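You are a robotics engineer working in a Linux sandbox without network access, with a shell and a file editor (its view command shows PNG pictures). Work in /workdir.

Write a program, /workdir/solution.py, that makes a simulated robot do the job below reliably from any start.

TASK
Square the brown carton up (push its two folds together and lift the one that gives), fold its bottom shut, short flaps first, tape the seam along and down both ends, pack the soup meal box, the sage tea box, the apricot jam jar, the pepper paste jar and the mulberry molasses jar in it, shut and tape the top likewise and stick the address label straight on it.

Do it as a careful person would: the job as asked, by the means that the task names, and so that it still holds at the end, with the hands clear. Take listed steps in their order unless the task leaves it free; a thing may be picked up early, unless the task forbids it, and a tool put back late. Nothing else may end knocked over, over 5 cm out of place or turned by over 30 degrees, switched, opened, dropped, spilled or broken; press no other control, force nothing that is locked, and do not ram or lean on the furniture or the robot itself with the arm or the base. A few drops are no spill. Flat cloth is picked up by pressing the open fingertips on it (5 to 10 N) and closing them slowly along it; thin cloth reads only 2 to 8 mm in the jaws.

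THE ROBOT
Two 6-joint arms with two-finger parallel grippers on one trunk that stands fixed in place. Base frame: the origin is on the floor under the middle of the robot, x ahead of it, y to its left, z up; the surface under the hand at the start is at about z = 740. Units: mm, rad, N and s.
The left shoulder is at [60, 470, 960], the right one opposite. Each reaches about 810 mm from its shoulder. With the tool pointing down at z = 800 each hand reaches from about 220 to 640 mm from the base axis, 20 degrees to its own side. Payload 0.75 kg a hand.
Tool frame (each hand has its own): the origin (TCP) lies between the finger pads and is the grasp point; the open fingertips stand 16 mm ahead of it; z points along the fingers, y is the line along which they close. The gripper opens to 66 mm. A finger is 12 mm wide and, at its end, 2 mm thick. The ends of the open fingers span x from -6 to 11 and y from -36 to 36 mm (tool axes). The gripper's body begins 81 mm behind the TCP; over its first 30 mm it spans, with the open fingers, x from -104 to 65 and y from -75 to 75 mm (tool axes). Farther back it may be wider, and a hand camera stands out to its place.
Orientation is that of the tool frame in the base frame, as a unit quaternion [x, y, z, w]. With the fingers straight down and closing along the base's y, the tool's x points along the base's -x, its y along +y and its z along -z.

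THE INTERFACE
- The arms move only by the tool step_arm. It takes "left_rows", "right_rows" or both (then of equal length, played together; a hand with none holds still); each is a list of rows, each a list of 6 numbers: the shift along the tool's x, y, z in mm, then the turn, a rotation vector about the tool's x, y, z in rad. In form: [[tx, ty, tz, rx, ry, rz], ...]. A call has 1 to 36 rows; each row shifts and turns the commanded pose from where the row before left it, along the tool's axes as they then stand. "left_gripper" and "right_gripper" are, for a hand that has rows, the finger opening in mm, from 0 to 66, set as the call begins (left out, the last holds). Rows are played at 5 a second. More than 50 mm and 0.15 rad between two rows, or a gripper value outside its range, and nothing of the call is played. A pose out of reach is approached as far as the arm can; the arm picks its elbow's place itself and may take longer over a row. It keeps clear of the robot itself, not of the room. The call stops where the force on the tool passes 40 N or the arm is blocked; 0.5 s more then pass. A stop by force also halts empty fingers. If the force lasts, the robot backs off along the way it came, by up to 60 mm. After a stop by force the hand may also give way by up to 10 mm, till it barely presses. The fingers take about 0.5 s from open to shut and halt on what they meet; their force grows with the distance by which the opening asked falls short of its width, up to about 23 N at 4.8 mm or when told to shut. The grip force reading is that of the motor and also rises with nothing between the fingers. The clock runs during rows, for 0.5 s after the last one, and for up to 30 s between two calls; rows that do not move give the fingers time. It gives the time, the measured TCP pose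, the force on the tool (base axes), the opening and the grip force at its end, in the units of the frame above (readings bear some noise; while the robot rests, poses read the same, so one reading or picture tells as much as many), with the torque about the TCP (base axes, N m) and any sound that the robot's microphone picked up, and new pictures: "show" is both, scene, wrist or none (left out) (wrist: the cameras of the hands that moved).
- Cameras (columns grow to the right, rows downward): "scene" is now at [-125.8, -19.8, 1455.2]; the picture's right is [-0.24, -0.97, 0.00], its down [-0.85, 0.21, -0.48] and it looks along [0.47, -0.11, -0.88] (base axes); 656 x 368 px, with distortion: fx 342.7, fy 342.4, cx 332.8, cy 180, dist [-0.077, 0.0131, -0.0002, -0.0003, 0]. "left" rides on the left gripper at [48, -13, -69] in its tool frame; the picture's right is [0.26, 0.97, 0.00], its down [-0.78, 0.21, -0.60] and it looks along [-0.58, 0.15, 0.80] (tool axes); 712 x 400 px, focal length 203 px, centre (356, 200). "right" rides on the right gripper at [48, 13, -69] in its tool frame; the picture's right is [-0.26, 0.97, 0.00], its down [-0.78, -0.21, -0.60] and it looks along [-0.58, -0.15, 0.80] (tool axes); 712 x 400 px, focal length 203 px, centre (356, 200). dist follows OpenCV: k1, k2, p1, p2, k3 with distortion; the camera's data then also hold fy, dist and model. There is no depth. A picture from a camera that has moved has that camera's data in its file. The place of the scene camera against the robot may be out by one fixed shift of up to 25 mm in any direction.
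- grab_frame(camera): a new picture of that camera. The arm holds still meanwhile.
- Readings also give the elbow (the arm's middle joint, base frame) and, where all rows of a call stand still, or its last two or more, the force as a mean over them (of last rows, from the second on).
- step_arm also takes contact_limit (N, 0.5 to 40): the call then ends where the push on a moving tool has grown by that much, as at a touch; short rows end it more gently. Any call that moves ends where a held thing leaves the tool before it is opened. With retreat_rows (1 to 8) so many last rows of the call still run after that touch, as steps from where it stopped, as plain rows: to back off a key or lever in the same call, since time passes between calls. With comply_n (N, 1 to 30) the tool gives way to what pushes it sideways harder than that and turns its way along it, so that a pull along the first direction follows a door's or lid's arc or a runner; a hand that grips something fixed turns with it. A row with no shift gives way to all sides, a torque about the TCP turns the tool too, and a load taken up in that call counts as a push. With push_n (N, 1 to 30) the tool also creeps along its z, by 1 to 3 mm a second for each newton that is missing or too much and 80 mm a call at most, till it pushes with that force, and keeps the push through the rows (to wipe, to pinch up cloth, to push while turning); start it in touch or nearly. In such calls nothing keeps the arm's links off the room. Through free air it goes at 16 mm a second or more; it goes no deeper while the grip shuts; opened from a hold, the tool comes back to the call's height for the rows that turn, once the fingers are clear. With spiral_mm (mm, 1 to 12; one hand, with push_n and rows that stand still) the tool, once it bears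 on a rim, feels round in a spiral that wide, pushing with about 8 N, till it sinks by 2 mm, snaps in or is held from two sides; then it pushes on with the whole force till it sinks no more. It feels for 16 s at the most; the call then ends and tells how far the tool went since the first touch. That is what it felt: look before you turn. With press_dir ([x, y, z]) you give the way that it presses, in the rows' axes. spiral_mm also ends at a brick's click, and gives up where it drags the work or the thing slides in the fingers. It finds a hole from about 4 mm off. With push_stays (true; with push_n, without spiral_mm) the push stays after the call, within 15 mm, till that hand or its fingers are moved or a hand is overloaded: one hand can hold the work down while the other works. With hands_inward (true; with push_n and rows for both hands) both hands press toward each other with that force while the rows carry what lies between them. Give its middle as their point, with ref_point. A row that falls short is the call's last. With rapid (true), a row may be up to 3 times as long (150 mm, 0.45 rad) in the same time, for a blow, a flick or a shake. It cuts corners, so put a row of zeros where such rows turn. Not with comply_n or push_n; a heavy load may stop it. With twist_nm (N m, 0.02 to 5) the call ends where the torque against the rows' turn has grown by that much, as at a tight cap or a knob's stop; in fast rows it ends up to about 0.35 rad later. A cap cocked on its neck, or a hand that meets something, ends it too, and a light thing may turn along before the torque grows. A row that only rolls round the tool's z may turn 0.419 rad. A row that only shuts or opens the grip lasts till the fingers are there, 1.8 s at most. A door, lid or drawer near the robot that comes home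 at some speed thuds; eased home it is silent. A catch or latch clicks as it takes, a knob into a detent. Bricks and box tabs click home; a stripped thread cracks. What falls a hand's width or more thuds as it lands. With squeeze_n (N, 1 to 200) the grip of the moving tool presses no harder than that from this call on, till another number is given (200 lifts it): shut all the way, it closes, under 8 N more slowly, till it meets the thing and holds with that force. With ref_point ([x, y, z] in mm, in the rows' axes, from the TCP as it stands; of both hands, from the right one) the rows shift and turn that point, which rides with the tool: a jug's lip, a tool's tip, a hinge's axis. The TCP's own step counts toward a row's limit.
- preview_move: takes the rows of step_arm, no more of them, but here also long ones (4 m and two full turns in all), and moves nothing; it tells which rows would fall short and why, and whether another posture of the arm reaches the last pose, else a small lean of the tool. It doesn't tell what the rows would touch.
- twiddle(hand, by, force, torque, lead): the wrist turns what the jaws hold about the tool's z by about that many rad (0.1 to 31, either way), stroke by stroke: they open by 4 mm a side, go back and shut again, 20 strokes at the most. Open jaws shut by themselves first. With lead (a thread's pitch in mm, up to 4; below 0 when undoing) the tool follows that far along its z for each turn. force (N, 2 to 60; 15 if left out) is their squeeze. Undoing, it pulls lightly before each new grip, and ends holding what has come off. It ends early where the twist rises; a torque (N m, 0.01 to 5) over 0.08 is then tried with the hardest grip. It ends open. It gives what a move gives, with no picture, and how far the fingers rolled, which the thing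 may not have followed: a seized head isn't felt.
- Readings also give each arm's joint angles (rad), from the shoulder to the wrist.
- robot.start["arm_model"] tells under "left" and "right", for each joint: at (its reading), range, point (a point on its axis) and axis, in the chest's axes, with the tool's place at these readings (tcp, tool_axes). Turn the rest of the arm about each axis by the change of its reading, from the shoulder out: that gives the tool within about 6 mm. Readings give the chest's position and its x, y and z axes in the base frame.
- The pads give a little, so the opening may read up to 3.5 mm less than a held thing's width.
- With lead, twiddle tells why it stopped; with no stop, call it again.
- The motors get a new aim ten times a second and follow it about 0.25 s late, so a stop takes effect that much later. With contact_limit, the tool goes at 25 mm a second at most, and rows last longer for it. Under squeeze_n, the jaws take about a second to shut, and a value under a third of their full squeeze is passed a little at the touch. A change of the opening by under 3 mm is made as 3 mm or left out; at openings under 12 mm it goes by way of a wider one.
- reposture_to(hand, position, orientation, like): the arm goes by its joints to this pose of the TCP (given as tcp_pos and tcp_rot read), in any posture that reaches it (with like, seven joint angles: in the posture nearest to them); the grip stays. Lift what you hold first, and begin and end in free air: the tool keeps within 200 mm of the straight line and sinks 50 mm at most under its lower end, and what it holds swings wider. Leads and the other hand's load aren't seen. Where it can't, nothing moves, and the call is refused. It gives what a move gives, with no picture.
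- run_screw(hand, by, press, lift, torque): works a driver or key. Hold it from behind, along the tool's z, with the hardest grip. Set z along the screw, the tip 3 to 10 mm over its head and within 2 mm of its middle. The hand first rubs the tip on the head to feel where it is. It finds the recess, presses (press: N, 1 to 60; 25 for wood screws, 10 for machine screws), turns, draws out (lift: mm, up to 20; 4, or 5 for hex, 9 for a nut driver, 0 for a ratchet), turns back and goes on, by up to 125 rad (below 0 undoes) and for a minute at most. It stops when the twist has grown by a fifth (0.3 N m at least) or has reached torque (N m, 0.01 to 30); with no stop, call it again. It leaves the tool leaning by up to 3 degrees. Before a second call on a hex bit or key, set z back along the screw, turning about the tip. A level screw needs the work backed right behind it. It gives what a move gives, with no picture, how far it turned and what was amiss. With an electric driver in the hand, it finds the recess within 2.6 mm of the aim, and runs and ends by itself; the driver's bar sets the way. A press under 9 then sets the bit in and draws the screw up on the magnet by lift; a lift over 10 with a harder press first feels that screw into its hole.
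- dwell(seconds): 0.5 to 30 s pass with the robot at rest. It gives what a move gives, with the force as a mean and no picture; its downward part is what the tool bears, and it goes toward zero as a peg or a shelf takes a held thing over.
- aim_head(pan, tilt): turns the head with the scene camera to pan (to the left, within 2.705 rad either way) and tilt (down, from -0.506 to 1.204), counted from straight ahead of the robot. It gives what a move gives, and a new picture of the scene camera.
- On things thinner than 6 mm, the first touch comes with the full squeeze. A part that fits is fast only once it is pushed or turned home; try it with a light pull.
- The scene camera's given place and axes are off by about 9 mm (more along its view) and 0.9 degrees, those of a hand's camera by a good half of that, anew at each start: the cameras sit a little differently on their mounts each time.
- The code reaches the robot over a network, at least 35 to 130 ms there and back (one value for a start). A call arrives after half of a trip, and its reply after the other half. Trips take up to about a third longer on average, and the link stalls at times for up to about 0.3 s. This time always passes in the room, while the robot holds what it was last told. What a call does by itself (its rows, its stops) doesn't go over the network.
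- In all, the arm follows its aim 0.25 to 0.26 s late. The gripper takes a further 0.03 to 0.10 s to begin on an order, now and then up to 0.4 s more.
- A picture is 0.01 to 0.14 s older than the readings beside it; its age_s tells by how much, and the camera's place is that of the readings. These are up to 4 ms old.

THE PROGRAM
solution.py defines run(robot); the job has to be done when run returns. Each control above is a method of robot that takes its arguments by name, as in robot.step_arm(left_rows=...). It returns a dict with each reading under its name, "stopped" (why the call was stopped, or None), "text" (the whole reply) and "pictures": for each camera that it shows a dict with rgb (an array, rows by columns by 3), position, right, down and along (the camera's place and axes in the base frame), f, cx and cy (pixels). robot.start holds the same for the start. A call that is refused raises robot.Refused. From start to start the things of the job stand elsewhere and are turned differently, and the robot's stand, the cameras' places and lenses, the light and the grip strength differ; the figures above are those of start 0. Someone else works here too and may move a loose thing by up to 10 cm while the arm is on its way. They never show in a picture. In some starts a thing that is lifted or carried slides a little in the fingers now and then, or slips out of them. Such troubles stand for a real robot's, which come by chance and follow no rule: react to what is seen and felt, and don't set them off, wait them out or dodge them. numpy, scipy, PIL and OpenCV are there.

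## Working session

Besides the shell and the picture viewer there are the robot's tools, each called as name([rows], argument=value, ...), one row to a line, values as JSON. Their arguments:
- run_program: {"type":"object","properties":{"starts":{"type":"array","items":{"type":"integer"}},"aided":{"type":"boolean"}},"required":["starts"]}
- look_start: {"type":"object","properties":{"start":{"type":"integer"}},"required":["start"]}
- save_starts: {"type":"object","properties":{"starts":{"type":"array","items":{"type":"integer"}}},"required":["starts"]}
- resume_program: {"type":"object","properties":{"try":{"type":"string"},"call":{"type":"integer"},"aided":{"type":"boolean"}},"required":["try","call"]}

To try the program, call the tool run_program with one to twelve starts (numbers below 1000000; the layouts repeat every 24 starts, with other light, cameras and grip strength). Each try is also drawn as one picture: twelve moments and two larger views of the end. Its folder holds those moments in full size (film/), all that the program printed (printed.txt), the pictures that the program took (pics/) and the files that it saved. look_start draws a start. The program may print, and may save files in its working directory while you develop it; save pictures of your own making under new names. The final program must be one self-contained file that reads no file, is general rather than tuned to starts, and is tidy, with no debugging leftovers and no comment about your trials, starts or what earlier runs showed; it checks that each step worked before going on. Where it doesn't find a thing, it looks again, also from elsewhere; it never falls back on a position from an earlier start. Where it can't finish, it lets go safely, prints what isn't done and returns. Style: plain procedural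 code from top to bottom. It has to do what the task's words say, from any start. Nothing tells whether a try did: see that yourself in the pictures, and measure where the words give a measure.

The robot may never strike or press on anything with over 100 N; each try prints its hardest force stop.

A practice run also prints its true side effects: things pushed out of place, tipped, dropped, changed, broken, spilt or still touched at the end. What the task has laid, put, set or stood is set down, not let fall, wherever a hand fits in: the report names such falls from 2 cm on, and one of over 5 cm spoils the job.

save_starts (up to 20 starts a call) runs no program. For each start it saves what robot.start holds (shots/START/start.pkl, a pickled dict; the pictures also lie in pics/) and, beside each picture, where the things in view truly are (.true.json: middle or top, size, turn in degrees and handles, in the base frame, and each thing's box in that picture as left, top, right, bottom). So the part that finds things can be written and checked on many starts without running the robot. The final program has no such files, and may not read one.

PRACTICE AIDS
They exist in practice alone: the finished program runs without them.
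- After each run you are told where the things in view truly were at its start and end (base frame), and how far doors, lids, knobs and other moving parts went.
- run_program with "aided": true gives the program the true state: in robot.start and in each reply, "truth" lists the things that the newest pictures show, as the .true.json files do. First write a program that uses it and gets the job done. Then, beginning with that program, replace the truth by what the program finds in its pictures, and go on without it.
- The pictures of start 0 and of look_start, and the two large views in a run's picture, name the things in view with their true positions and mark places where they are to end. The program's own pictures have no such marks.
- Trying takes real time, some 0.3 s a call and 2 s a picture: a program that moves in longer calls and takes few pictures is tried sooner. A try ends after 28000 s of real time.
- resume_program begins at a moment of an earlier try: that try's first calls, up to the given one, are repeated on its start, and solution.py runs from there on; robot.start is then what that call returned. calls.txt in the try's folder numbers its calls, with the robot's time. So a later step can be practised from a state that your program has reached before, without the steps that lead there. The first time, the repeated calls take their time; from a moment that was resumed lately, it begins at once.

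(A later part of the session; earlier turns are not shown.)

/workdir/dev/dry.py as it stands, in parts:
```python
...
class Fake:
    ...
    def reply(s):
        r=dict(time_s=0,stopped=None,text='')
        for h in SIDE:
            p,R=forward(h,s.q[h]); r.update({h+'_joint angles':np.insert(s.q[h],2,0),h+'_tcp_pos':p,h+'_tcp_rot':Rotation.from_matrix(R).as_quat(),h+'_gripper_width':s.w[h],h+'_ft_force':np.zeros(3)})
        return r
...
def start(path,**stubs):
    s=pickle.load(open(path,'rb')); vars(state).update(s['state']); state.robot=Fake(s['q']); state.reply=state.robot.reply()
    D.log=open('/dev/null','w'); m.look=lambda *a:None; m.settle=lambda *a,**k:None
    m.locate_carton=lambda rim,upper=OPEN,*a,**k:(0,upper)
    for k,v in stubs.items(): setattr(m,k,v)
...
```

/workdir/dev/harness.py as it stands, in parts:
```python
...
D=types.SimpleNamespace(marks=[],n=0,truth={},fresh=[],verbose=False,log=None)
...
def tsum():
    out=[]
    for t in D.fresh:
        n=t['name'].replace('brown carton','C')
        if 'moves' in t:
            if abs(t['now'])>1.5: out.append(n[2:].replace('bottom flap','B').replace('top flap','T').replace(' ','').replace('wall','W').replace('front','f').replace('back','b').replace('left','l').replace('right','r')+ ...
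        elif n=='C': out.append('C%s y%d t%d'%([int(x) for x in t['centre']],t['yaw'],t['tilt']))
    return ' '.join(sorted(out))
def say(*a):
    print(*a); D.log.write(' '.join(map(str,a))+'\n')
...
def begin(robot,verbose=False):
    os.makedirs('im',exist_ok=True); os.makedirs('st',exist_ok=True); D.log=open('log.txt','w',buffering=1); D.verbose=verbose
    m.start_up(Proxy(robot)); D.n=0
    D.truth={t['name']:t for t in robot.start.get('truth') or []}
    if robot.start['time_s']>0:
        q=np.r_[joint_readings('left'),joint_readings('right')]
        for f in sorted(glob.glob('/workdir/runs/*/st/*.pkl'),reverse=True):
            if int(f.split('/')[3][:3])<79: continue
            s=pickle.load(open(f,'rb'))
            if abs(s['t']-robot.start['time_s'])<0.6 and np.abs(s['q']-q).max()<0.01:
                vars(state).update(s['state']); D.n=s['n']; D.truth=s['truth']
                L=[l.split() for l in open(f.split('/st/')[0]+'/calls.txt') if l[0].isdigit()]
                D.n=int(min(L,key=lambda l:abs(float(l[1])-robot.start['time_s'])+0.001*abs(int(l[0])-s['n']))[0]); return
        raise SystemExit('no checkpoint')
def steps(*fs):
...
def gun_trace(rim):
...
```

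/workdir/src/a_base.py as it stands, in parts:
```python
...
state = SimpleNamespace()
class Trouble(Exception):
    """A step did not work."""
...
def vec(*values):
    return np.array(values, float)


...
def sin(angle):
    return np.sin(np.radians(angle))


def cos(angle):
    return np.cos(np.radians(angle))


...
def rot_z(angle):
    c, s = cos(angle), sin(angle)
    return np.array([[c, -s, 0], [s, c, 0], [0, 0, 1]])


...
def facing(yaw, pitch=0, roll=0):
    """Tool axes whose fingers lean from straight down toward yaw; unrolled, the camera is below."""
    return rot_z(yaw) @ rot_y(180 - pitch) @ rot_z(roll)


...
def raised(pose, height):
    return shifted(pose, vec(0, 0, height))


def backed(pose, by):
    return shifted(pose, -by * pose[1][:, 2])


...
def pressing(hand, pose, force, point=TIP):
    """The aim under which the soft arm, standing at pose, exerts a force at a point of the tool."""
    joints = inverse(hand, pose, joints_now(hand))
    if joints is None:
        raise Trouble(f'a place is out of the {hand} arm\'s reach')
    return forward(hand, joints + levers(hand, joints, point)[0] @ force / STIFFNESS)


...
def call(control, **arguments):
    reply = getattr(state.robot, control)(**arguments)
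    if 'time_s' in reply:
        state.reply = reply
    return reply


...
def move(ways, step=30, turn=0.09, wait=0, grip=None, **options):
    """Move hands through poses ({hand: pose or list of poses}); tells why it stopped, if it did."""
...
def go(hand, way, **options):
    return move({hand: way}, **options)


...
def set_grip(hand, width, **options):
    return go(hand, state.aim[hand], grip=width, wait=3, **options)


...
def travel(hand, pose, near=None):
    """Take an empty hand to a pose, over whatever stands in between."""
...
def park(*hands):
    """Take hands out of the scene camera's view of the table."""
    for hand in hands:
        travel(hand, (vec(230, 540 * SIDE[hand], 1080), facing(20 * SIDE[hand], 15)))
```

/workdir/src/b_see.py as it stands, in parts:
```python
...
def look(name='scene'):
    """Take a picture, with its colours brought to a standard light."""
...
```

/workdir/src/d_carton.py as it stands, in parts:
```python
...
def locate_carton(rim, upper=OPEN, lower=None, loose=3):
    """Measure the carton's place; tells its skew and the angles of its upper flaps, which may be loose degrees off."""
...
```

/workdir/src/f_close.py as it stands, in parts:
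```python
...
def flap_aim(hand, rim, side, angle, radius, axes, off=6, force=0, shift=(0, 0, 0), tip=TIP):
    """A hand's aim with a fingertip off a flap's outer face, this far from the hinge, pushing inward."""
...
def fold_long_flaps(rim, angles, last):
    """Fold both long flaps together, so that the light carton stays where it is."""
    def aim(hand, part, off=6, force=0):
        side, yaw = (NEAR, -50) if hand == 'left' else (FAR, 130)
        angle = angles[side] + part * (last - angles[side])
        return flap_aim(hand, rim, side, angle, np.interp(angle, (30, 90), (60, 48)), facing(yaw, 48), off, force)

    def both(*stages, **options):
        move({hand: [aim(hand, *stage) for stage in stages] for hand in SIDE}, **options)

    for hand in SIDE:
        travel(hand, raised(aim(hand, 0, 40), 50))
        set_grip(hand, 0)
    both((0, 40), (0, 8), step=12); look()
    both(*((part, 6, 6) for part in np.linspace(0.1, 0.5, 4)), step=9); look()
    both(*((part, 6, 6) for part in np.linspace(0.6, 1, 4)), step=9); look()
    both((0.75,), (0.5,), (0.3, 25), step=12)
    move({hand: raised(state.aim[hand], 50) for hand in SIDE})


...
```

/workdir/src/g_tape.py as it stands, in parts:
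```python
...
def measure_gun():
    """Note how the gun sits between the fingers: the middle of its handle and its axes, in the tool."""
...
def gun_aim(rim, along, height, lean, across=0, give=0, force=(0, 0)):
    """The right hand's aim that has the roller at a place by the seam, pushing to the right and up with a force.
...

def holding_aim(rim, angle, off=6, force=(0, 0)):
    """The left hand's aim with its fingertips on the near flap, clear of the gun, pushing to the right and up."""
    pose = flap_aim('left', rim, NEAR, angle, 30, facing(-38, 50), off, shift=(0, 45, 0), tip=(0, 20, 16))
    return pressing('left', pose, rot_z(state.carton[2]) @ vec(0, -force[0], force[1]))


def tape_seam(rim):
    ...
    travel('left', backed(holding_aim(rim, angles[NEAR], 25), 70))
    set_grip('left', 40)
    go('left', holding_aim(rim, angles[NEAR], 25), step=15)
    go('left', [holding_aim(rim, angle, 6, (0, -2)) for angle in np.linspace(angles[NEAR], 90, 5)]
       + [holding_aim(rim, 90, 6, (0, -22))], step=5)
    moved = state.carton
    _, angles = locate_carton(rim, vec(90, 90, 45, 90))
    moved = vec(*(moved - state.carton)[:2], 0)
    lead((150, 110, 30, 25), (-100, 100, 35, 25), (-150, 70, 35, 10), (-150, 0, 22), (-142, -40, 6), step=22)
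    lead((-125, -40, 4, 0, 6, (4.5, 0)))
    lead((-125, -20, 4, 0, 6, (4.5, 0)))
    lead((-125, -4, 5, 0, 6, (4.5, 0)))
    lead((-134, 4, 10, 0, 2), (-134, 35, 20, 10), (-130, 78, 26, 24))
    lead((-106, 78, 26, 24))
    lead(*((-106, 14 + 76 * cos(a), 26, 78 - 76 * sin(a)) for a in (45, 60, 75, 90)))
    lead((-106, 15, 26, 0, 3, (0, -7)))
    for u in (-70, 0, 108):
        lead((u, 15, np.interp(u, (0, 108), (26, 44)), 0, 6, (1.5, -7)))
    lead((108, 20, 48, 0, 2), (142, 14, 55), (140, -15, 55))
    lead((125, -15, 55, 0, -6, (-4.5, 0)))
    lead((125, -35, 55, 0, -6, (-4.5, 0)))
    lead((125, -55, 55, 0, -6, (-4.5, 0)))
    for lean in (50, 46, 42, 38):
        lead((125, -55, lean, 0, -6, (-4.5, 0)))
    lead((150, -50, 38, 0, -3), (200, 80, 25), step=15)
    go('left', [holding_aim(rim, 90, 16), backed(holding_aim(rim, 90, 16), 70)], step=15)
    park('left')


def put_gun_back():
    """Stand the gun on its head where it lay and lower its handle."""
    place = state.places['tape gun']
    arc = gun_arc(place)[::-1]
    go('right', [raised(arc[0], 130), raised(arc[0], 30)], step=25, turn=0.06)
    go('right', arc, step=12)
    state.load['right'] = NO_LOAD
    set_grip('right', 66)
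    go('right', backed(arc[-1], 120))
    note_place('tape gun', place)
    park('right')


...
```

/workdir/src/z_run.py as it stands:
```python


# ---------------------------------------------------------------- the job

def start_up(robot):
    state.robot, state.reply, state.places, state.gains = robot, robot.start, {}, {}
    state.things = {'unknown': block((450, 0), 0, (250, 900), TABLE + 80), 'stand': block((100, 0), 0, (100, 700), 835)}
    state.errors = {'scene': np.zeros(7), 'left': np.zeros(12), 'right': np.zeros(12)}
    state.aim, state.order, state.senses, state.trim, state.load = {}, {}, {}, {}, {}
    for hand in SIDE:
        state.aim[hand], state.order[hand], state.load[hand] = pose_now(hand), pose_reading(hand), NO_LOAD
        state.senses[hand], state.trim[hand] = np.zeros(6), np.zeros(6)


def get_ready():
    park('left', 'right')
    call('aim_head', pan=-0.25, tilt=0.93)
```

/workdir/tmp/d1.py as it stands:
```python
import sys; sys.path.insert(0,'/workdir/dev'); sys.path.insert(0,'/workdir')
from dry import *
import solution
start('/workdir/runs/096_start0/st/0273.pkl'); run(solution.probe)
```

```bash
cd /workdir; grep heard runs/09[2356]*/log.txt | cut -c1-150; W=150 ./lg 092 | head -12; for r in 049 050 051 052 053; do echo "-- $r"; grep -B2 "heard" runs/$r*/printed.txt | cut -c1-128 | head -24; done
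```

```text
#250 look => C[275, -177, 866] y-90 t90 rB88
#252 take_gun r[329 -638 804] F[-1 -1 2] w66 lag [-1 -1 -2]
#255 take_gun r[340 -633 770] F[-4 2 2] w66 lag [1 2 2]
#257 take_gun r[571 -592 1004] F[-8 2 -4] w22
#258 take_gun r[591 -587 1005] F[-9 2 -5] w22 lag [0 3 2]
#259 nudge r[590 -587 1153] F[-11 3 -11] w22 lag [-1 3 1]
== take_gun: call 259
#260 step_arm r[396 -398 1183] F[4 1 -2] w22 lag [-4 2 3]
#261 look => C[275, -177, 866] y-90 t90 bB44 fB46 lB88 rB88
gun [-10.1 1.3 -0.6] pitch 15.0 give -0.7 roller [50. -35. 223.] [-5.3 1.7 3.1] [-0.2 0.2 -0.3]
#263 step_arm r[397 -400 1181] F[6 0 1] w22 lag [-3 0 1]
#264 look => C[275, -177, 866] y-90 t90 bB44 fB46 lB88 rB88
-- 049
#65  r [ 292 -295 1146] e[-3 -5 -7] [-1  0  0] F[ -4  -6 -10] w22 C[250, -143, 865] y-106 t89 backB=90 backwall=90 frontB=87 gun
[  -0.3 -126.5  -12.6]
#66  r [ 312 -242 1166] e[  0 -12  -2] [-3  0  0] F[ -5 -11  -1] w24 heard: rip C[249, -143, 865] y-106 t89 backB=90 backwall=90
-- 050
#67  r [ 307 -237 1179] e[-3 -2 -4] [-1  0  0] F[-4 -6 -7] w22 C[250, -143, 865] y-106 t89 backB=90 backT=-4 backwall=90 frontB=
  roller [  0.4 -76.4  20.6] [ -1.3 -76.2  16.6]
#68  r [ 316 -211 1177] e[-2 -5  3] [ 0 -1  0] F[-3 -6  2] w22 heard: rip C[250, -143, 865] y-106 t89 backB=90 backT=-4 backwall
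--
#69  l [ 345 -141  938] e[  3   1 -13] [1 0 0] F[ 2 -7 -3] w30 C[253, -144, 866] y-106 t90 backB=90 backwall=90 frontB=90 frontT
#70  l [330  14 959] e[-3 -3 -4] [0 0 0] F[ 5 -7 -1] w66 C[254, -139, 866] y-105 t90 backB=90 backwall=90 frontB=90 frontT=8 gun
#71  r [ 325 -182 1177] e[-2 -6  5] [ 0 -2  0] F[-4 -7  5] w22 heard: rip C[257, -140, 866] y-105 t90 backB=90 backwall=90 front
  roller [ 6.9 -5.6 19.1] [-0.   0.8 16.1]
#72 snap left C[257, -140, 866] y-105 t90 backB=90 backwall=90 frontB=90 frontT=6 gun[312, -203, 1075] y-107 t90 leftB=90 leftT=
#73  r [ 332 -158 1174] e[-2 -6  5] [ 0 -2  0] F[-2 -6  3] w22 heard: rip C[257, -140, 866] y-105 t90 backB=90 backwall=90 front
-- 051
#81 snap scene C[229, -283, 866] y-97 t90 backB=90 backwall=90 frontB=90 gun[317, -282, 1083] y166 t89 leftB=89 leftT=-1 leftwal
#82  l [286 -34 919] e[ 1 -2 -7] [0 0 0] F[ 5 -6 -1] w66 
#83  r [ 316 -158 1161] e[-4  0 -9] [-1  0  0] F[ -4  -7 -11] w22 heard: snap, rip C[227, -291, 866] y-97 t90 backB=90 backwall=
-- 052
#99 snap scene C[223, -321, 866] y-97 t90 backB=90 backwall=90 frontB=90 gun[308, -203, 1115] y139 t89 leftB=89 leftT=-1 leftwal
#100 (40, 60, 0) roller u40 z53 x-1 F [3. 4. 1.] w22.0 []  
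#101 (40, 12, 0) roller u41 z18 x4 F [ 2.  1. 13.] w22.0 ['heard: snap, rip']  
#102 (70, 12, 0) roller u67 z18 x6 F [-1. -5.  7.] w22.0 ['heard: rip']  
-- 053
resumed from /workdir/runs/052_start0/st/0109.pkl
#110 (72, 14, 0) roller u71 z18 x2 F [ 3.  1. 10.] w22.0 []  
#111 (90, 14, 0) roller u88 z18 x4 F [-1. -4.  5.] w22.0 ['heard: rip']  
--
#114 (92, 14, -27) roller u94 z13 x-1 F [2. 2. 2.] w22.0 []  
#115 (92, 60, -20) roller u86 z50 x-5 F [ -3.  -2. -10.] w21.6 []  
#116 (92, 120, -20) roller u87 z110 x-7 F [ -4.  -1. -11.] w21.6 ['heard: snap']  
```

```bash
cd /workdir; cat > solution.py <<'E'
import sys; sys.path.insert(0,'/workdir/dev')
from harness import *
def probe():
    rim=BOTTOM_RIM; hold=state.aim['left']
    def lead(name,*sts,step=6,left=hold):
        move({'right':[gun_aim(rim,*st) for st in sts],'left':[left]*len(sts)},step=step,turn=.04)
        h=[l for l in state.reply['text'].split('\n') if l.startswith('heard')]
        if h: say(name,h,state.reply.get('right_ft_torque')); look(); raise Trouble('heard')
    def trial(name,z,lean,x,f=6,**k):
        lead(name+' off',(-142,z,lean+3,x),**k); lead(name,(-125,z,lean,x,6,(f,0)),**k)
    trial('again',-40,8,0)
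    trial('deeper',-50,8,0)
    trial('high',-15,10,0)
    trial('lean16',-15,16,0)
    trial('x+8',-40,8,8)
    trial('x+16',-40,8,16)
    trial('x-6',-40,8,-6)
    trial('light hold',-40,8,0,4.5,left=holding_aim(rim,90,6,(-3,-10)))
    lead('down',(-125,-20,8,0,6,(6,0)),(-125,-55,8,0,6,(6,0)))
    lead('low',(-125,-65,2,0,6,(6,0)))
    trial('fast',-40,8,0,step=30)
def run(robot):
    begin(robot); steps(probe)
E
python3 tmp/d1.py
```

```text
20 calls move left reach 540 room 0.46 clear 42 | move right reach 602 room 0.23 clear 242
```

resume_program(try="096_start0", call=273, aided=true)

```text
start 0: the program ran to its end; ended at 493 s after 20 calls; force stops 0; side effects: pc carton is still touched; pc carton front bottom is still touched; pc gun is still touched; picture: runs/099_start0/film.png
truly, at the start (base frame, mm): brown carton middle [395.0, -225.0, 742.0], turned -90.0 degrees; soup meal box middle [424.0, 32.0, 754.0], turned -46.0 degrees; brown carton inside top [350.0, -225.0, 818.0], turned -90.0 degrees; sage tea box middle [385.0, 181.0, 753.0], turned 118.0 degrees; apricot jam jar middle [268.0, 204.0, 770.0], turned 156.0 degrees; pepper paste jar middle [531.0, 94.0, 770.0], turned 77.0 degrees; mulberry molasses jar middle [290.0, 120.0, 770.0], turned -90.0 degrees; address label middle [520.0, -15.0, 815.0], turned -90.0 degrees; brown carton left bottom flap middle [310.0, -190.0, 748.0], turned to 0.0 degrees (shut 90.0, open 0.0); brown carton left wall middle [395.0, -190.0, 748.0], turned to 2.0 degrees (shut 90.0, open 0.0); brown carton front bottom flap middle [306.0, -225.0, 742.0], turned to 0.0 degrees (shut 90.0, open 0.0); brown carton left top flap middle [480.0, -190.0, 748.0], turned to 0.0 degrees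 (shut 90.0, open 0.0); brown carton front top flap middle [484.0, -225.0, 742.0], turned to 0.0 degrees (shut 90.0, open 0.0); label feeder middle [546.0, -15.0, 777.0], turned -90.0 degrees; brown carton back bottom flap middle [306.0, -375.0, 751.0], turned to 0.0 degrees (shut 90.0, open 0.0); brown carton back wall middle [395.0, -375.0, 751.0], turned to 178.0 degrees (shut 90.0, open 0.0)
truly, at the end (base frame, mm): brown carton middle [282.0, -184.0, 866.0], turned -91.0 degrees; soup meal box middle [440.0, 211.0, 754.0], turned 60.0 degrees; brown carton inside top [358.0, -186.0, 911.0], turned -91.0 degrees; sage tea box middle [537.0, 342.0, 753.0], turned 90.0 degrees; pepper paste jar middle [335.0, 252.0, 770.0], turned 122.0 degrees; mulberry molasses jar middle [277.0, 343.0, 770.0], turned -30.0 degrees; address label middle [520.0, -15.0, 815.0], turned -90.0 degrees; brown carton front bottom flap middle [320.0, -185.0, 917.0], turned to 90.3 degrees (shut 90.0, open 0.0); brown carton left bottom flap middle [360.0, -112.0, 913.0], turned to 90.0 degrees (shut 90.0, open 0.0); brown carton left wall middle [361.0, -74.0, 866.0], turned to 89.9 degrees (shut 90.0, open 0.0); red tape gun middle [353.0, -29.0, 1014.0], turned 124.0 degrees; brown carton back bottom flap middle [409.0, -187.0, 945.0], turned to 43.9 degrees (shut 90.0, open 0.0); brown carton right bottom flap middle [357.0, -259.0, 913.0], turned to 90.0 degrees (shut 90.0, open 0.0); brown carton front top flap middle [280.0, -184.0, 777.0], turned to -1.9 degrees (shut 90.0, open 0.0); brown carton back wall middle [435.0, -187.0, 866.0], turned to 90.1 degrees (shut 90.0, open 0.0); brown carton left top flap middle [361.0, -74.0, 781.0], turned to 0.0 degrees (shut 90.0, open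 0.0)
truly, parts that move: brown carton left bottom flap turns from 90 (shut) to 0 (open) degrees: 0 at the start, 0 to 90 on the way, 90 at the end; brown carton left wall turns from 90 (shut) to 0 (open) degrees: 2 at the start, 2 to 89.9 on the way, 89.9 at the end; brown carton front bottom flap turns from 90 (shut) to 0 (open) degrees: 0 at the start, 0 to 90.3 on the way, 90.3 at the end; brown carton left top flap turns from 90 (shut) to 0 (open) degrees: 0 at the start, 0 to 0 on the way, 0 at the end; brown carton front top flap turns from 90 (shut) to 0 (open) degrees: 0 at the start, -1.9 to 0 on the way, -1.9 at the end; brown carton back bottom flap turns from 90 (shut) to 0 (open) degrees: 0 at the start, 0 to 43.9 on the way, 43.9 at the end; brown carton back wall turns from 90 (shut) to 0 (open) degrees: 178 at the start, 90.1 to 178 on the way, 90.1 at the end; brown carton right bottom flap turns from 90 (shut) to 0 (open) degrees: 90 at the start, 89.6 to 90 on the way, 90 at the end
probe 293
```

```bash
cd /workdir; python3 - <<'E'
s=open('/workdir/src/g_tape.py').read()
s=s.replace("(-150, 0, 22), (-142, -40, 6), step=22)","(-150, 0, 24), (-142, -40, 14), step=22)")
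s=s.replace("-40, 4, 0, 6, (4.5, 0)","-40, 12, 0, 6, (5.5, 0)").replace("-20, 4, 0, 6, (4.5, 0)","-20, 12, 0, 6, (5.5, 0)").replace("-4, 5, 0, 6, (4.5, 0)","-4, 13, 0, 6, (5.5, 0)")
s=s.replace("(-134, 4, 10, 0, 2), (-134, 35, 20, 10)","(-134, 4, 16, 0, 2), (-134, 35, 22, 10)").replace("(-4.5, 0)","(-5.5, 0)")
open('/workdir/src/g_tape.py','w').write(s)
s=open('/workdir/src/f_close.py').read()
s=s.replace("""np.linspace(0.6, 1, 4)), step=9); look()
""","""np.linspace(0.6, 1, 4)), step=9); look()
    call('dwell', seconds=30)
""")
open('/workdir/src/f_close.py','w').write(s)
E
cat > solution.py <<'E'
import sys; sys.path.insert(0,'/workdir/dev')
from harness import *
def probe():
    go('right',(vec(380,-480,1200),facing(0,16))); measure_gun()
def again():
    for k in range(2):
        locate_carton(BOTTOM_RIM,vec(45,88,45,88)); fold_long_flaps(BOTTOM_RIM,vec(45,88,45,88),92); park('left','right'); look(); say(tsum())
def run(robot):
    begin(robot); steps(again,take_gun,probe); gun_trace(BOTTOM_RIM); ok=steps((tape_seam,BOTTOM_RIM)); D.trace=None
    if ok: steps(put_gun_back,(locate_carton,BOTTOM_RIM,SHUT),(end_view,'left',BOTTOM_RIM),(end_view,'right',BOTTOM_RIM))
E
cat > tmp/d1.py <<'E'
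import sys; sys.path.insert(0,'/workdir/dev')
from dry import *
for c in ((357,-182,0),(375,-200,5),(345,-185,-5),(357,-172,0)):
    start('/workdir/runs/093_start0/st/0262.pkl'); state.carton=vec(*c); run((tape_seam,BOTTOM_RIM))
E
python3 tmp/d1.py
```

```text
27 calls tape_seam left reach 546 room 0.45 clear 43 | tape_seam right reach 581 room 0.35 clear 151
27 calls tape_seam left reach 583 room 0.28 clear 43 | tape_seam right reach 571 room 0.27 clear 159
27 calls tape_seam left reach 534 room 0.50 clear 43 | tape_seam right reach 580 room 0.36 clear 150
27 calls tape_seam left reach 537 room 0.49 clear 44 | tape_seam right reach 587 room 0.36 clear 151
```

resume_program(try="091_start0", call=247, aided=true)

```text
start 0: the program ran to its end; ended at 641 s after 114 calls; force stops 0; side effects: none; picture: runs/100_start0/film.png
truly, at the start (base frame, mm): brown carton middle [395.0, -225.0, 742.0], turned -90.0 degrees; soup meal box middle [424.0, 32.0, 754.0], turned -46.0 degrees; brown carton inside top [350.0, -225.0, 818.0], turned -90.0 degrees; sage tea box middle [385.0, 181.0, 753.0], turned 118.0 degrees; apricot jam jar middle [268.0, 204.0, 770.0], turned 156.0 degrees; pepper paste jar middle [531.0, 94.0, 770.0], turned 77.0 degrees; mulberry molasses jar middle [290.0, 120.0, 770.0], turned -90.0 degrees; address label middle [520.0, -15.0, 815.0], turned -90.0 degrees; brown carton left bottom flap middle [310.0, -190.0, 748.0], turned to 0.0 degrees (shut 90.0, open 0.0); brown carton left wall middle [395.0, -190.0, 748.0], turned to 2.0 degrees (shut 90.0, open 0.0); brown carton front bottom flap middle [306.0, -225.0, 742.0], turned to 0.0 degrees (shut 90.0, open 0.0); brown carton left top flap middle [480.0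, -190.0, 748.0], turned to 0.0 degrees (shut 90.0, open 0.0); brown carton front top flap middle [484.0, -225.0, 742.0], turned to 0.0 degrees (shut 90.0, open 0.0); label feeder middle [546.0, -15.0, 777.0], turned -90.0 degrees; brown carton back bottom flap middle [306.0, -375.0, 751.0], turned to 0.0 degrees (shut 90.0, open 0.0); brown carton back wall middle [395.0, -375.0, 751.0], turned to 178.0 degrees (shut 90.0, open 0.0)
truly, at the end (base frame, mm): brown carton middle [293.0, -181.0, 866.0], turned -85.0 degrees; soup meal box middle [440.0, 211.0, 754.0], turned 60.0 degrees; brown carton inside top [369.0, -174.0, 911.0], turned -85.0 degrees; sage tea box middle [537.0, 342.0, 753.0], turned 90.0 degrees; apricot jam jar middle [396.0, 345.0, 770.0], turned 126.0 degrees; pepper paste jar middle [335.0, 252.0, 770.0], turned 122.0 degrees; mulberry molasses jar middle [277.0, 343.0, 770.0], turned -30.0 degrees; address label middle [520.0, -15.0, 815.0], turned -90.0 degrees; brown carton right wall middle [379.0, -286.0, 866.0], turned to 90.0 degrees (shut 90.0, open 0.0); brown carton right bottom flap middle [375.0, -248.0, 913.0], turned to 90.0 degrees (shut 90.0, open 0.0); red tape gun middle [416.0, -603.0, 769.0], turned 9.0 degrees; brown carton front bottom flap middle [331.0, -178.0, 917.0], turned to 90.3 degrees (shut 90.0, open 0.0); brown carton right top flap middle [379.0, -286.0, 782.0], turned to -0.0 degrees (shut 90.0, open 0.0); brown carton back bottom flap middle [408.0, -171.0, 917.0], turned to 90.2 degrees (shut 90.0, open 0.0)
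truly, parts that move: brown carton left bottom flap turns from 90 (shut) to 0 (open) degrees: 0 at the start, 0 to 90 on the way, 90 at the end; brown carton left wall turns from 90 (shut) to 0 (open) degrees: 2 at the start, 2 to 90 on the way, 90 at the end; brown carton front bottom flap turns from 90 (shut) to 0 (open) degrees: 0 at the start, 0 to 90.3 on the way, 90.3 at the end; brown carton left top flap turns from 90 (shut) to 0 (open) degrees: 0 at the start, 0 to 0 on the way, 0 at the end; brown carton front top flap turns from 90 (shut) to 0 (open) degrees: 0 at the start, -0.6 to 1.5 on the way, 0.3 at the end; brown carton back bottom flap turns from 90 (shut) to 0 (open) degrees: 0 at the start, 0 to 90.3 on the way, 90.2 at the end; brown carton back wall turns from 90 (shut) to 0 (open) degrees: 178 at the start, 90 to 178 on the way, 90 at the end; brown carton right wall turns from 90 (shut) to 0 (open) degrees: 88.3 at the start, 88.3 to 90 on the way, 90 at the end
C[276, -178, 866] y-90 t90 bB52 fB52 rB88 rW88
C[278, -179, 866] y-91 t90 bB52 fB52 rB87 rW89
again 281 | take_gun 292 | probe 295
#304 T-0.10 L25  u-138 z-45 x-5 lean13 give1 pitch17 C[282, -183, 866] y-91
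#306 T1.62 L28 heard: rip u-125 z-42 x-10 lean12 give-6 pitch19 C[282, -183, 866] y-91
#308 T1.44 L28 heard: rip u-124 z-24 x-10 lean12 give-6 pitch19 C[282, -183, 866] y-91
#310 T1.29 L28 heard: rip u-125 z-11 x-12 lean12 give-6 pitch19 C[282, -183, 866] y-91
#312 T-0.20 L21  u-129 z74 x16 lean25 give-0 pitch18 C[282, -183, 866] y-91
#314 T-0.42 L20  u-106 z73 x12 lean25 give0 pitch19 C[282, -183, 866] y-91
#316 T0.02 L20  u-110 z19 x-2 lean27 give-0 pitch18 C[282, -183, 866] y-91
#318 T0.67 L21 heard: rip u-118 z9 x-11 lean28 give-5 pitch17 C[282, -183, 866] y-91
#320 T0.82 L23 heard: rip u-67 z15 x-4 lean26 give-6 pitch17 C[282, -183, 866] y-91
#322 T0.72 L23 heard: rip, rip u-0 z16 x-5 lean27 give-7 pitch17 C[282, -183, 866] y-91
#324 T1.10 L22 heard: rip, rip, rip, rip, rip u106 z15 x-3 lean45 give-6 pitch17 C[282, -183, 866] y-91
#326 T-0.31 L20  u144 z-21 x-3 lean54 give1 pitch17 C[282, -183, 866] y-91
#328 T-1.52 L19 heard: rip u120 z-11 x5 lean56 give6 pitch16 C[292, -181, 866] y-85
#330 T-0.81 L19  u120 z-33 x1 lean56 give6 pitch16 C[292, -181, 866] y-85
#332 T-0.73 L19  u122 z-55 x1 lean55 give6 pitch16 C[292, -181, 866] y-85
#334 T-0.83 L19  u121 z-52 x3 lean50 give6 pitch16 C[292, -181, 866] y-85
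#336 T-0.81 L19  u120 z-50 x3 lean47 give6 pitch16 C[292, -181, 866] y-85
#338 T-0.99 L19 heard: snap u122 z-51 x3 lean43 give6 pitch16 C[292, -181, 866] y-85
#340 T-1.06 L20  u124 z-51 x4 lean38 give6 pitch16 C[292, -181, 866] y-85
#342 T-0.14 L26  u222 z73 x-0 lean19 give6 pitch16 C[292, -181, 866] y-85
again 281 | take_gun 292 | probe 295 | tape_seam 344
again 281 | take_gun 292 | probe 295 | tape_seam 344 | put_gun_back 350 | _loc 351 | end_view 356 | end_view 361
```

```bash
cd /workdir; python3 - <<'E'
s=open('/workdir/src/g_tape.py').read()
a=s.index("def holding_aim"); b=s.index("def put_gun_back")
s=s[:a]+'''def holding_pose_on(rim, angle=90, off=6, radius=30):
    """The left hand's pose with its fingertips on the near flap."""
    return flap_aim('left', rim, NEAR, angle, radius, facing(-38, 50), off, shift=(0, 45, 0), tip=(0, 20, 16))


def lead_gun(rim, hold, *stages, step=6):
    """Move the gun while the left hand, at hold, presses the carton down and bears the push on its ends."""
    pushes = [stage[5][0] if len(stage) > 5 else 0 for stage in stages]
    state.sounds = ''
    stop = move({'right': [gun_aim(rim, *stage) for stage in stages],
                 'left': [pressing('left', hold, rot_z(state.carton[2]) @ vec(0, 0.7 * push, -22)) for push in pushes]},
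                step=step, turn=0.04)
    if stop:
        raise Trouble('the tape gun has run into something')
    return state.sounds


def tape_seam(rim):
    _, angles = locate_carton(rim, vec(52, 88, 52, 88))
    travel('left', backed(holding_pose_on(rim, angles[NEAR], 25), 70))
    set_grip('left', 40)
    go('left', holding_pose_on(rim, angles[NEAR], 25), step=15)
    hold = holding_pose_on(rim)
    go('left', [pressing('left', holding_pose_on(rim, angle), vec(0, 0, -2)) for angle in np.linspace(angles[NEAR], 90, 5)]
       + [pressing('left', hold, vec(0, 0, -22))], step=5)
    locate_carton(rim, vec(90, 90, 52, 90))
    lead_gun(rim, hold, (150, 110, 30, 25), (-100, 100, 35, 25), (-150, 70, 35, 10), (-150, 0, 24, 6), (-142, -42, 14, 6), step=22)
    lead_gun(rim, hold, (-125, -42, 12, 6, 6, (5.5, 0)))
    lead_gun(rim, hold, (-125, -4, 13, 6, 6, (5.5, 0)))
    lead_gun(rim, hold, (-134, 4, 16, 6, 2), (-134, 35, 22, 12), (-130, 76, 26, 24), (-98, 76, 26, 24),
             *((-98, 14 + 76 * cos(a), 26, 82 - 76 * sin(a)) for a in (52, 65, 78, 90)))
    lead_gun(rim, hold, (-98, 15, 26, 4, 5, (0, -7)))
    lead_gun(rim, hold, (0, 15, 26, 3, 6, (1.5, -7)), (104, 15, 44, 3, 6, (1.5, -7)))
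    middle = holding_pose_on(rim, radius=90, off=9)
    go('left', [raised(hold, 12), raised(middle, 12), middle], step=8)
    hold = middle
    lead_gun(rim, hold, (104, 15, 44, 3, 6, (0, -7)))
    lead_gun(rim, hold, (108, 20, 48, 0, 2), (142, 14, 55), (140, -15, 55))
    lead_gun(rim, hold, (125, -15, 55, 0, -6, (-7, 0)))
    lead_gun(rim, hold, (125, -35, 55, 0, -6, (-7, 0)))
    lead_gun(rim, hold, (125, -58, 55, 0, -6, (-7, 0)))
    for lean in (47, 42, 38, 34):
        if 'snap' in lead_gun(rim, hold, (125, -58, lean, 0, -6, (-6, 0))):
            break
    lead_gun(rim, hold, (150, -50, lean, 0, -3), (200, 80, 25), step=15)
    go('left', [raised(hold, 10), backed(raised(hold, 10), 70)], step=15)
    park('left')


'''+s[b:]
open('/workdir/src/g_tape.py','w').write(s)
s=open('/workdir/src/a_base.py').read()
s=s.replace("""        state.reply = reply
    return reply""","""        state.reply = reply
        state.sounds += ' '.join(re.findall(r'heard: (.*)', reply['text'])) + ' '
    return reply""")
open('/workdir/src/a_base.py','w').write(s)
s=open('/workdir/src/z_run.py').read()
s=s.replace("    state.things = {","    state.sounds = ''\n    state.things = {")
open('/workdir/src/z_run.py','w').write(s)
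s=open('/workdir/dev/dry.py').read()
s=s.replace("vars(state).update(s['state']);","state.sounds=''; vars(state).update(s['state']);")
open('/workdir/dev/dry.py','w').write(s)
E
cat > solution.py <<'E'
import sys; sys.path.insert(0,'/workdir/dev')
from harness import *
def run(robot):
    begin(robot); gun_trace(BOTTOM_RIM); ok=steps((tape_seam,BOTTOM_RIM)); D.trace=None
    if ok: steps(put_gun_back,(locate_carton,BOTTOM_RIM,SHUT),(end_view,'left',BOTTOM_RIM),(end_view,'right',BOTTOM_RIM))
E
python3 tmp/d1.py
```

```text
26 calls tape_seam left reach 562 room 0.39 clear 43 | tape_seam right reach 583 room 0.35 clear 148
26 calls tape_seam left reach 591 room 0.22 clear 43 | tape_seam right reach 574 room 0.27 clear 157
26 calls tape_seam left reach 554 room 0.42 clear 43 | tape_seam right reach 582 room 0.36 clear 147
26 calls tape_seam left reach 552 room 0.43 clear 44 | tape_seam right reach 590 room 0.36 clear 148
```

resume_program(try="100_start0", call=295, aided=true)

```text
start 0: the program ran to its end; ended at 643 s after 57 calls; force stops 0; side effects: none; picture: runs/101_start0/film.png
truly, at the start (base frame, mm): brown carton middle [395.0, -225.0, 742.0], turned -90.0 degrees; soup meal box middle [424.0, 32.0, 754.0], turned -46.0 degrees; brown carton inside top [350.0, -225.0, 818.0], turned -90.0 degrees; sage tea box middle [385.0, 181.0, 753.0], turned 118.0 degrees; apricot jam jar middle [268.0, 204.0, 770.0], turned 156.0 degrees; pepper paste jar middle [531.0, 94.0, 770.0], turned 77.0 degrees; mulberry molasses jar middle [290.0, 120.0, 770.0], turned -90.0 degrees; address label middle [520.0, -15.0, 815.0], turned -90.0 degrees; brown carton left bottom flap middle [310.0, -190.0, 748.0], turned to 0.0 degrees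 (shut 90.0, open 0.0); brown carton left wall middle [395.0, -190.0, 748.0], turned to 2.0 degrees (shut 90.0, open 0.0); brown carton front bottom flap middle [306.0, -225.0, 742.0], turned to 0.0 degrees (shut 90.0, open 0.0); brown carton left top flap middle [480.0, -190.0, 748.0], turned to 0.0 degrees (shut 90.0, open 0.0); brown carton front top flap middle [484.0, -225.0, 742.0], turned to 0.0 degrees (shut 90.0, open 0.0); label feeder middle [546.0, -15.0, 777.0], turned -90.0 degrees; brown carton back bottom flap middle [306.0, -375.0, 751.0], turned to 0.0 degrees (shut 90.0, open 0.0); brown carton back wall middle [395.0, -375.0, 751.0], turned to 178.0 degrees (shut 90.0, open 0.0)
truly, at the end (base frame, mm): brown carton middle [282.0, -179.0, 866.0], turned -91.0 degrees; soup meal box middle [440.0, 211.0, 754.0], turned 60.0 degrees; brown carton inside top [359.0, -181.0, 911.0], turned -91.0 degrees; sage tea box middle [537.0, 342.0, 753.0], turned 90.0 degrees; apricot jam jar middle [396.0, 345.0, 770.0], turned 126.0 degrees; pepper paste jar middle [335.0, 252.0, 770.0], turned 122.0 degrees; mulberry molasses jar middle [277.0, 343.0, 770.0], turned -30.0 degrees; address label middle [520.0, -15.0, 815.0], turned -90.0 degrees; brown carton right wall middle [357.0, -292.0, 866.0], turned to 90.0 degrees (shut 90.0, open 0.0); brown carton right bottom flap middle [357.0, -254.0, 913.0], turned to 90.0 degrees (shut 90.0, open 0.0); red tape gun middle [415.0, -604.0, 769.0], turned 10.0 degrees; brown carton front bottom flap middle [320.0, -180.0, 917.0], turned to 90.3 degrees (shut 90.0, open 0.0); brown carton right top flap middle [357.0, -292.0, 782.0], turned to -0.0 degrees (shut 90.0, open 0.0); brown carton back bottom flap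 middle [397.0, -181.0, 917.0], turned to 90.3 degrees (shut 90.0, open 0.0)
truly, parts that move: brown carton left bottom flap turns from 90 (shut) to 0 (open) degrees: 0 at the start, 0 to 90 on the way, 90 at the end; brown carton left wall turns from 90 (shut) to 0 (open) degrees: 2 at the start, 2 to 90 on the way, 90 at the end; brown carton front bottom flap turns from 90 (shut) to 0 (open) degrees: 0 at the start, 0 to 90.3 on the way, 90.3 at the end; brown carton left top flap turns from 90 (shut) to 0 (open) degrees: 0 at the start, 0 to 0 on the way, 0 at the end; brown carton front top flap turns from 90 (shut) to 0 (open) degrees: 0 at the start, -1.6 to 1.5 on the way, -0.9 at the end; brown carton back bottom flap turns from 90 (shut) to 0 (open) degrees: 0 at the start, 0 to 90.3 on the way, 90.3 at the end; brown carton back wall turns from 90 (shut) to 0 (open) degrees: 178 at the start, 90 to 178 on the way, 90 at the end; brown carton right wall turns from 90 (shut) to 0 (open) degrees: 88.3 at the start, 88.3 to 90 on the way, 90 at the end
#304 T-0.12 L31  u-141 z-46 x-0 lean14 give0 pitch18 C[281, -182, 866] y-91
#306 T1.55 L34 heard: rip u-124 z-44 x1 lean12 give-6 pitch18 C[282, -182, 866] y-91
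#308 T1.30 L32 heard: rip u-125 z-7 x-3 lean13 give-7 pitch18 C[282, -182, 866] y-91
#311 T-0.15 L24  u-100 z18 x1 lean27 give-1 pitch18 C[281, -182, 866] y-91
#313 T0.65 L25 heard: rip u-97 z16 x-3 lean25 give-4 pitch17 C[281, -182, 866] y-91
#316 T0.94 L26 heard: rip, rip u105 z15 x0 lean45 give-6 pitch16 C[281, -182, 866] y-91
#319 T0.74 L29  u102 z15 x2 lean45 give-6 pitch16 C[281, -182, 866] y-91
#321 T-0.28 L30  u142 z-19 x3 lean54 give1 pitch15 C[281, -182, 866] y-91
#323 T-2.09 L22 heard: rip u125 z-14 x7 lean55 give6 pitch15 C[281, -180, 866] y-91
#325 T-1.18 L21 heard: rip u125 z-35 x7 lean55 give6 pitch15 C[281, -179, 866] y-91
#327 T-1.32 L22 heard: rip u125 z-58 x6 lean55 give6 pitch16 C[281, -179, 866] y-91
#329 T-1.00 L24  u126 z-56 x6 lean47 give7 pitch15 C[281, -179, 866] y-91
#331 T-1.13 L24 heard: snap u123 z-54 x4 lean43 give6 pitch16 C[281, -179, 866] y-91
#333 T-0.23 L29  u223 z74 x4 lean19 give6 pitch15 C[282, -179, 866] y-91
tape_seam 335
tape_seam 335 | put_gun_back 341 | _loc 342 | end_view 347 | end_view 352
```

```bash
cd /workdir; python3 - <<'E'
import cv2,glob,numpy as np
fs=sorted(glob.glob('/workdir/runs/101*/im/*[lr].png'))
ims=[cv2.resize(cv2.imread(f)[0:260,200:520],None,fx=1.5,fy=1.5,interpolation=cv2.INTER_CUBIC) for f in fs]
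ims.append(cv2.resize(cv2.imread('/workdir/runs/101_start0/im/342s.png')[70:240,270:440],(390,390),interpolation=cv2.INTER_CUBIC))
cv2.imwrite('tmp/m.png',np.hstack(ims))
E
W=200 ./lg 101 | grep -A1 "^#30[0-3]\|^#31[78]" | head -12
```

```text
#300 tape_seam l[290 -143 935] F[-1 2 29] w40 lag [5 -17 66] => C[281, -182, 866] y-91 t90 bB51 fB90 lB90 rB90
 carton [363. -185. -1.] skew 0 [90. 90. 52. 90.] cerr [4.8 -0.9 0.3]
#302 lead_gun l[290 -143 934] F[-2 4 29] w40 r[357 -79 1117] F[-5 -7 -10] w22
#303 lead_gun l[290 -143 934] F[-2 3 31] w40 r[358 -66 1103] F[-6 -8 -10] w22 lag [-1 0 -5] [6 -17 65] => C[281, -182, 866] y-91 t90 bB51 fB90 lB90 rB90
#304 T-0.12 L31 u-141 z-46 x-0 lean14 give0 pitch18 C[281, -182, 866] y-91
--
#317 tape_seam l[355 -148 936] F[1 -2 3] w40 lag [1 0 -1]
#318 lead_gun l[353 -147 936] F[0 1 29] w40 r[350 -425 1118] F[0 -1 5] w23 lag [2 6 7] [8 -15 69] => C[281, -182, 866] y-91 t90 bB90 fB90 lB90 rB90
#319 T0.74 L29 u102 z15 x2 lean45 give-6 pitch16 C[281, -182, 866] y-91
```

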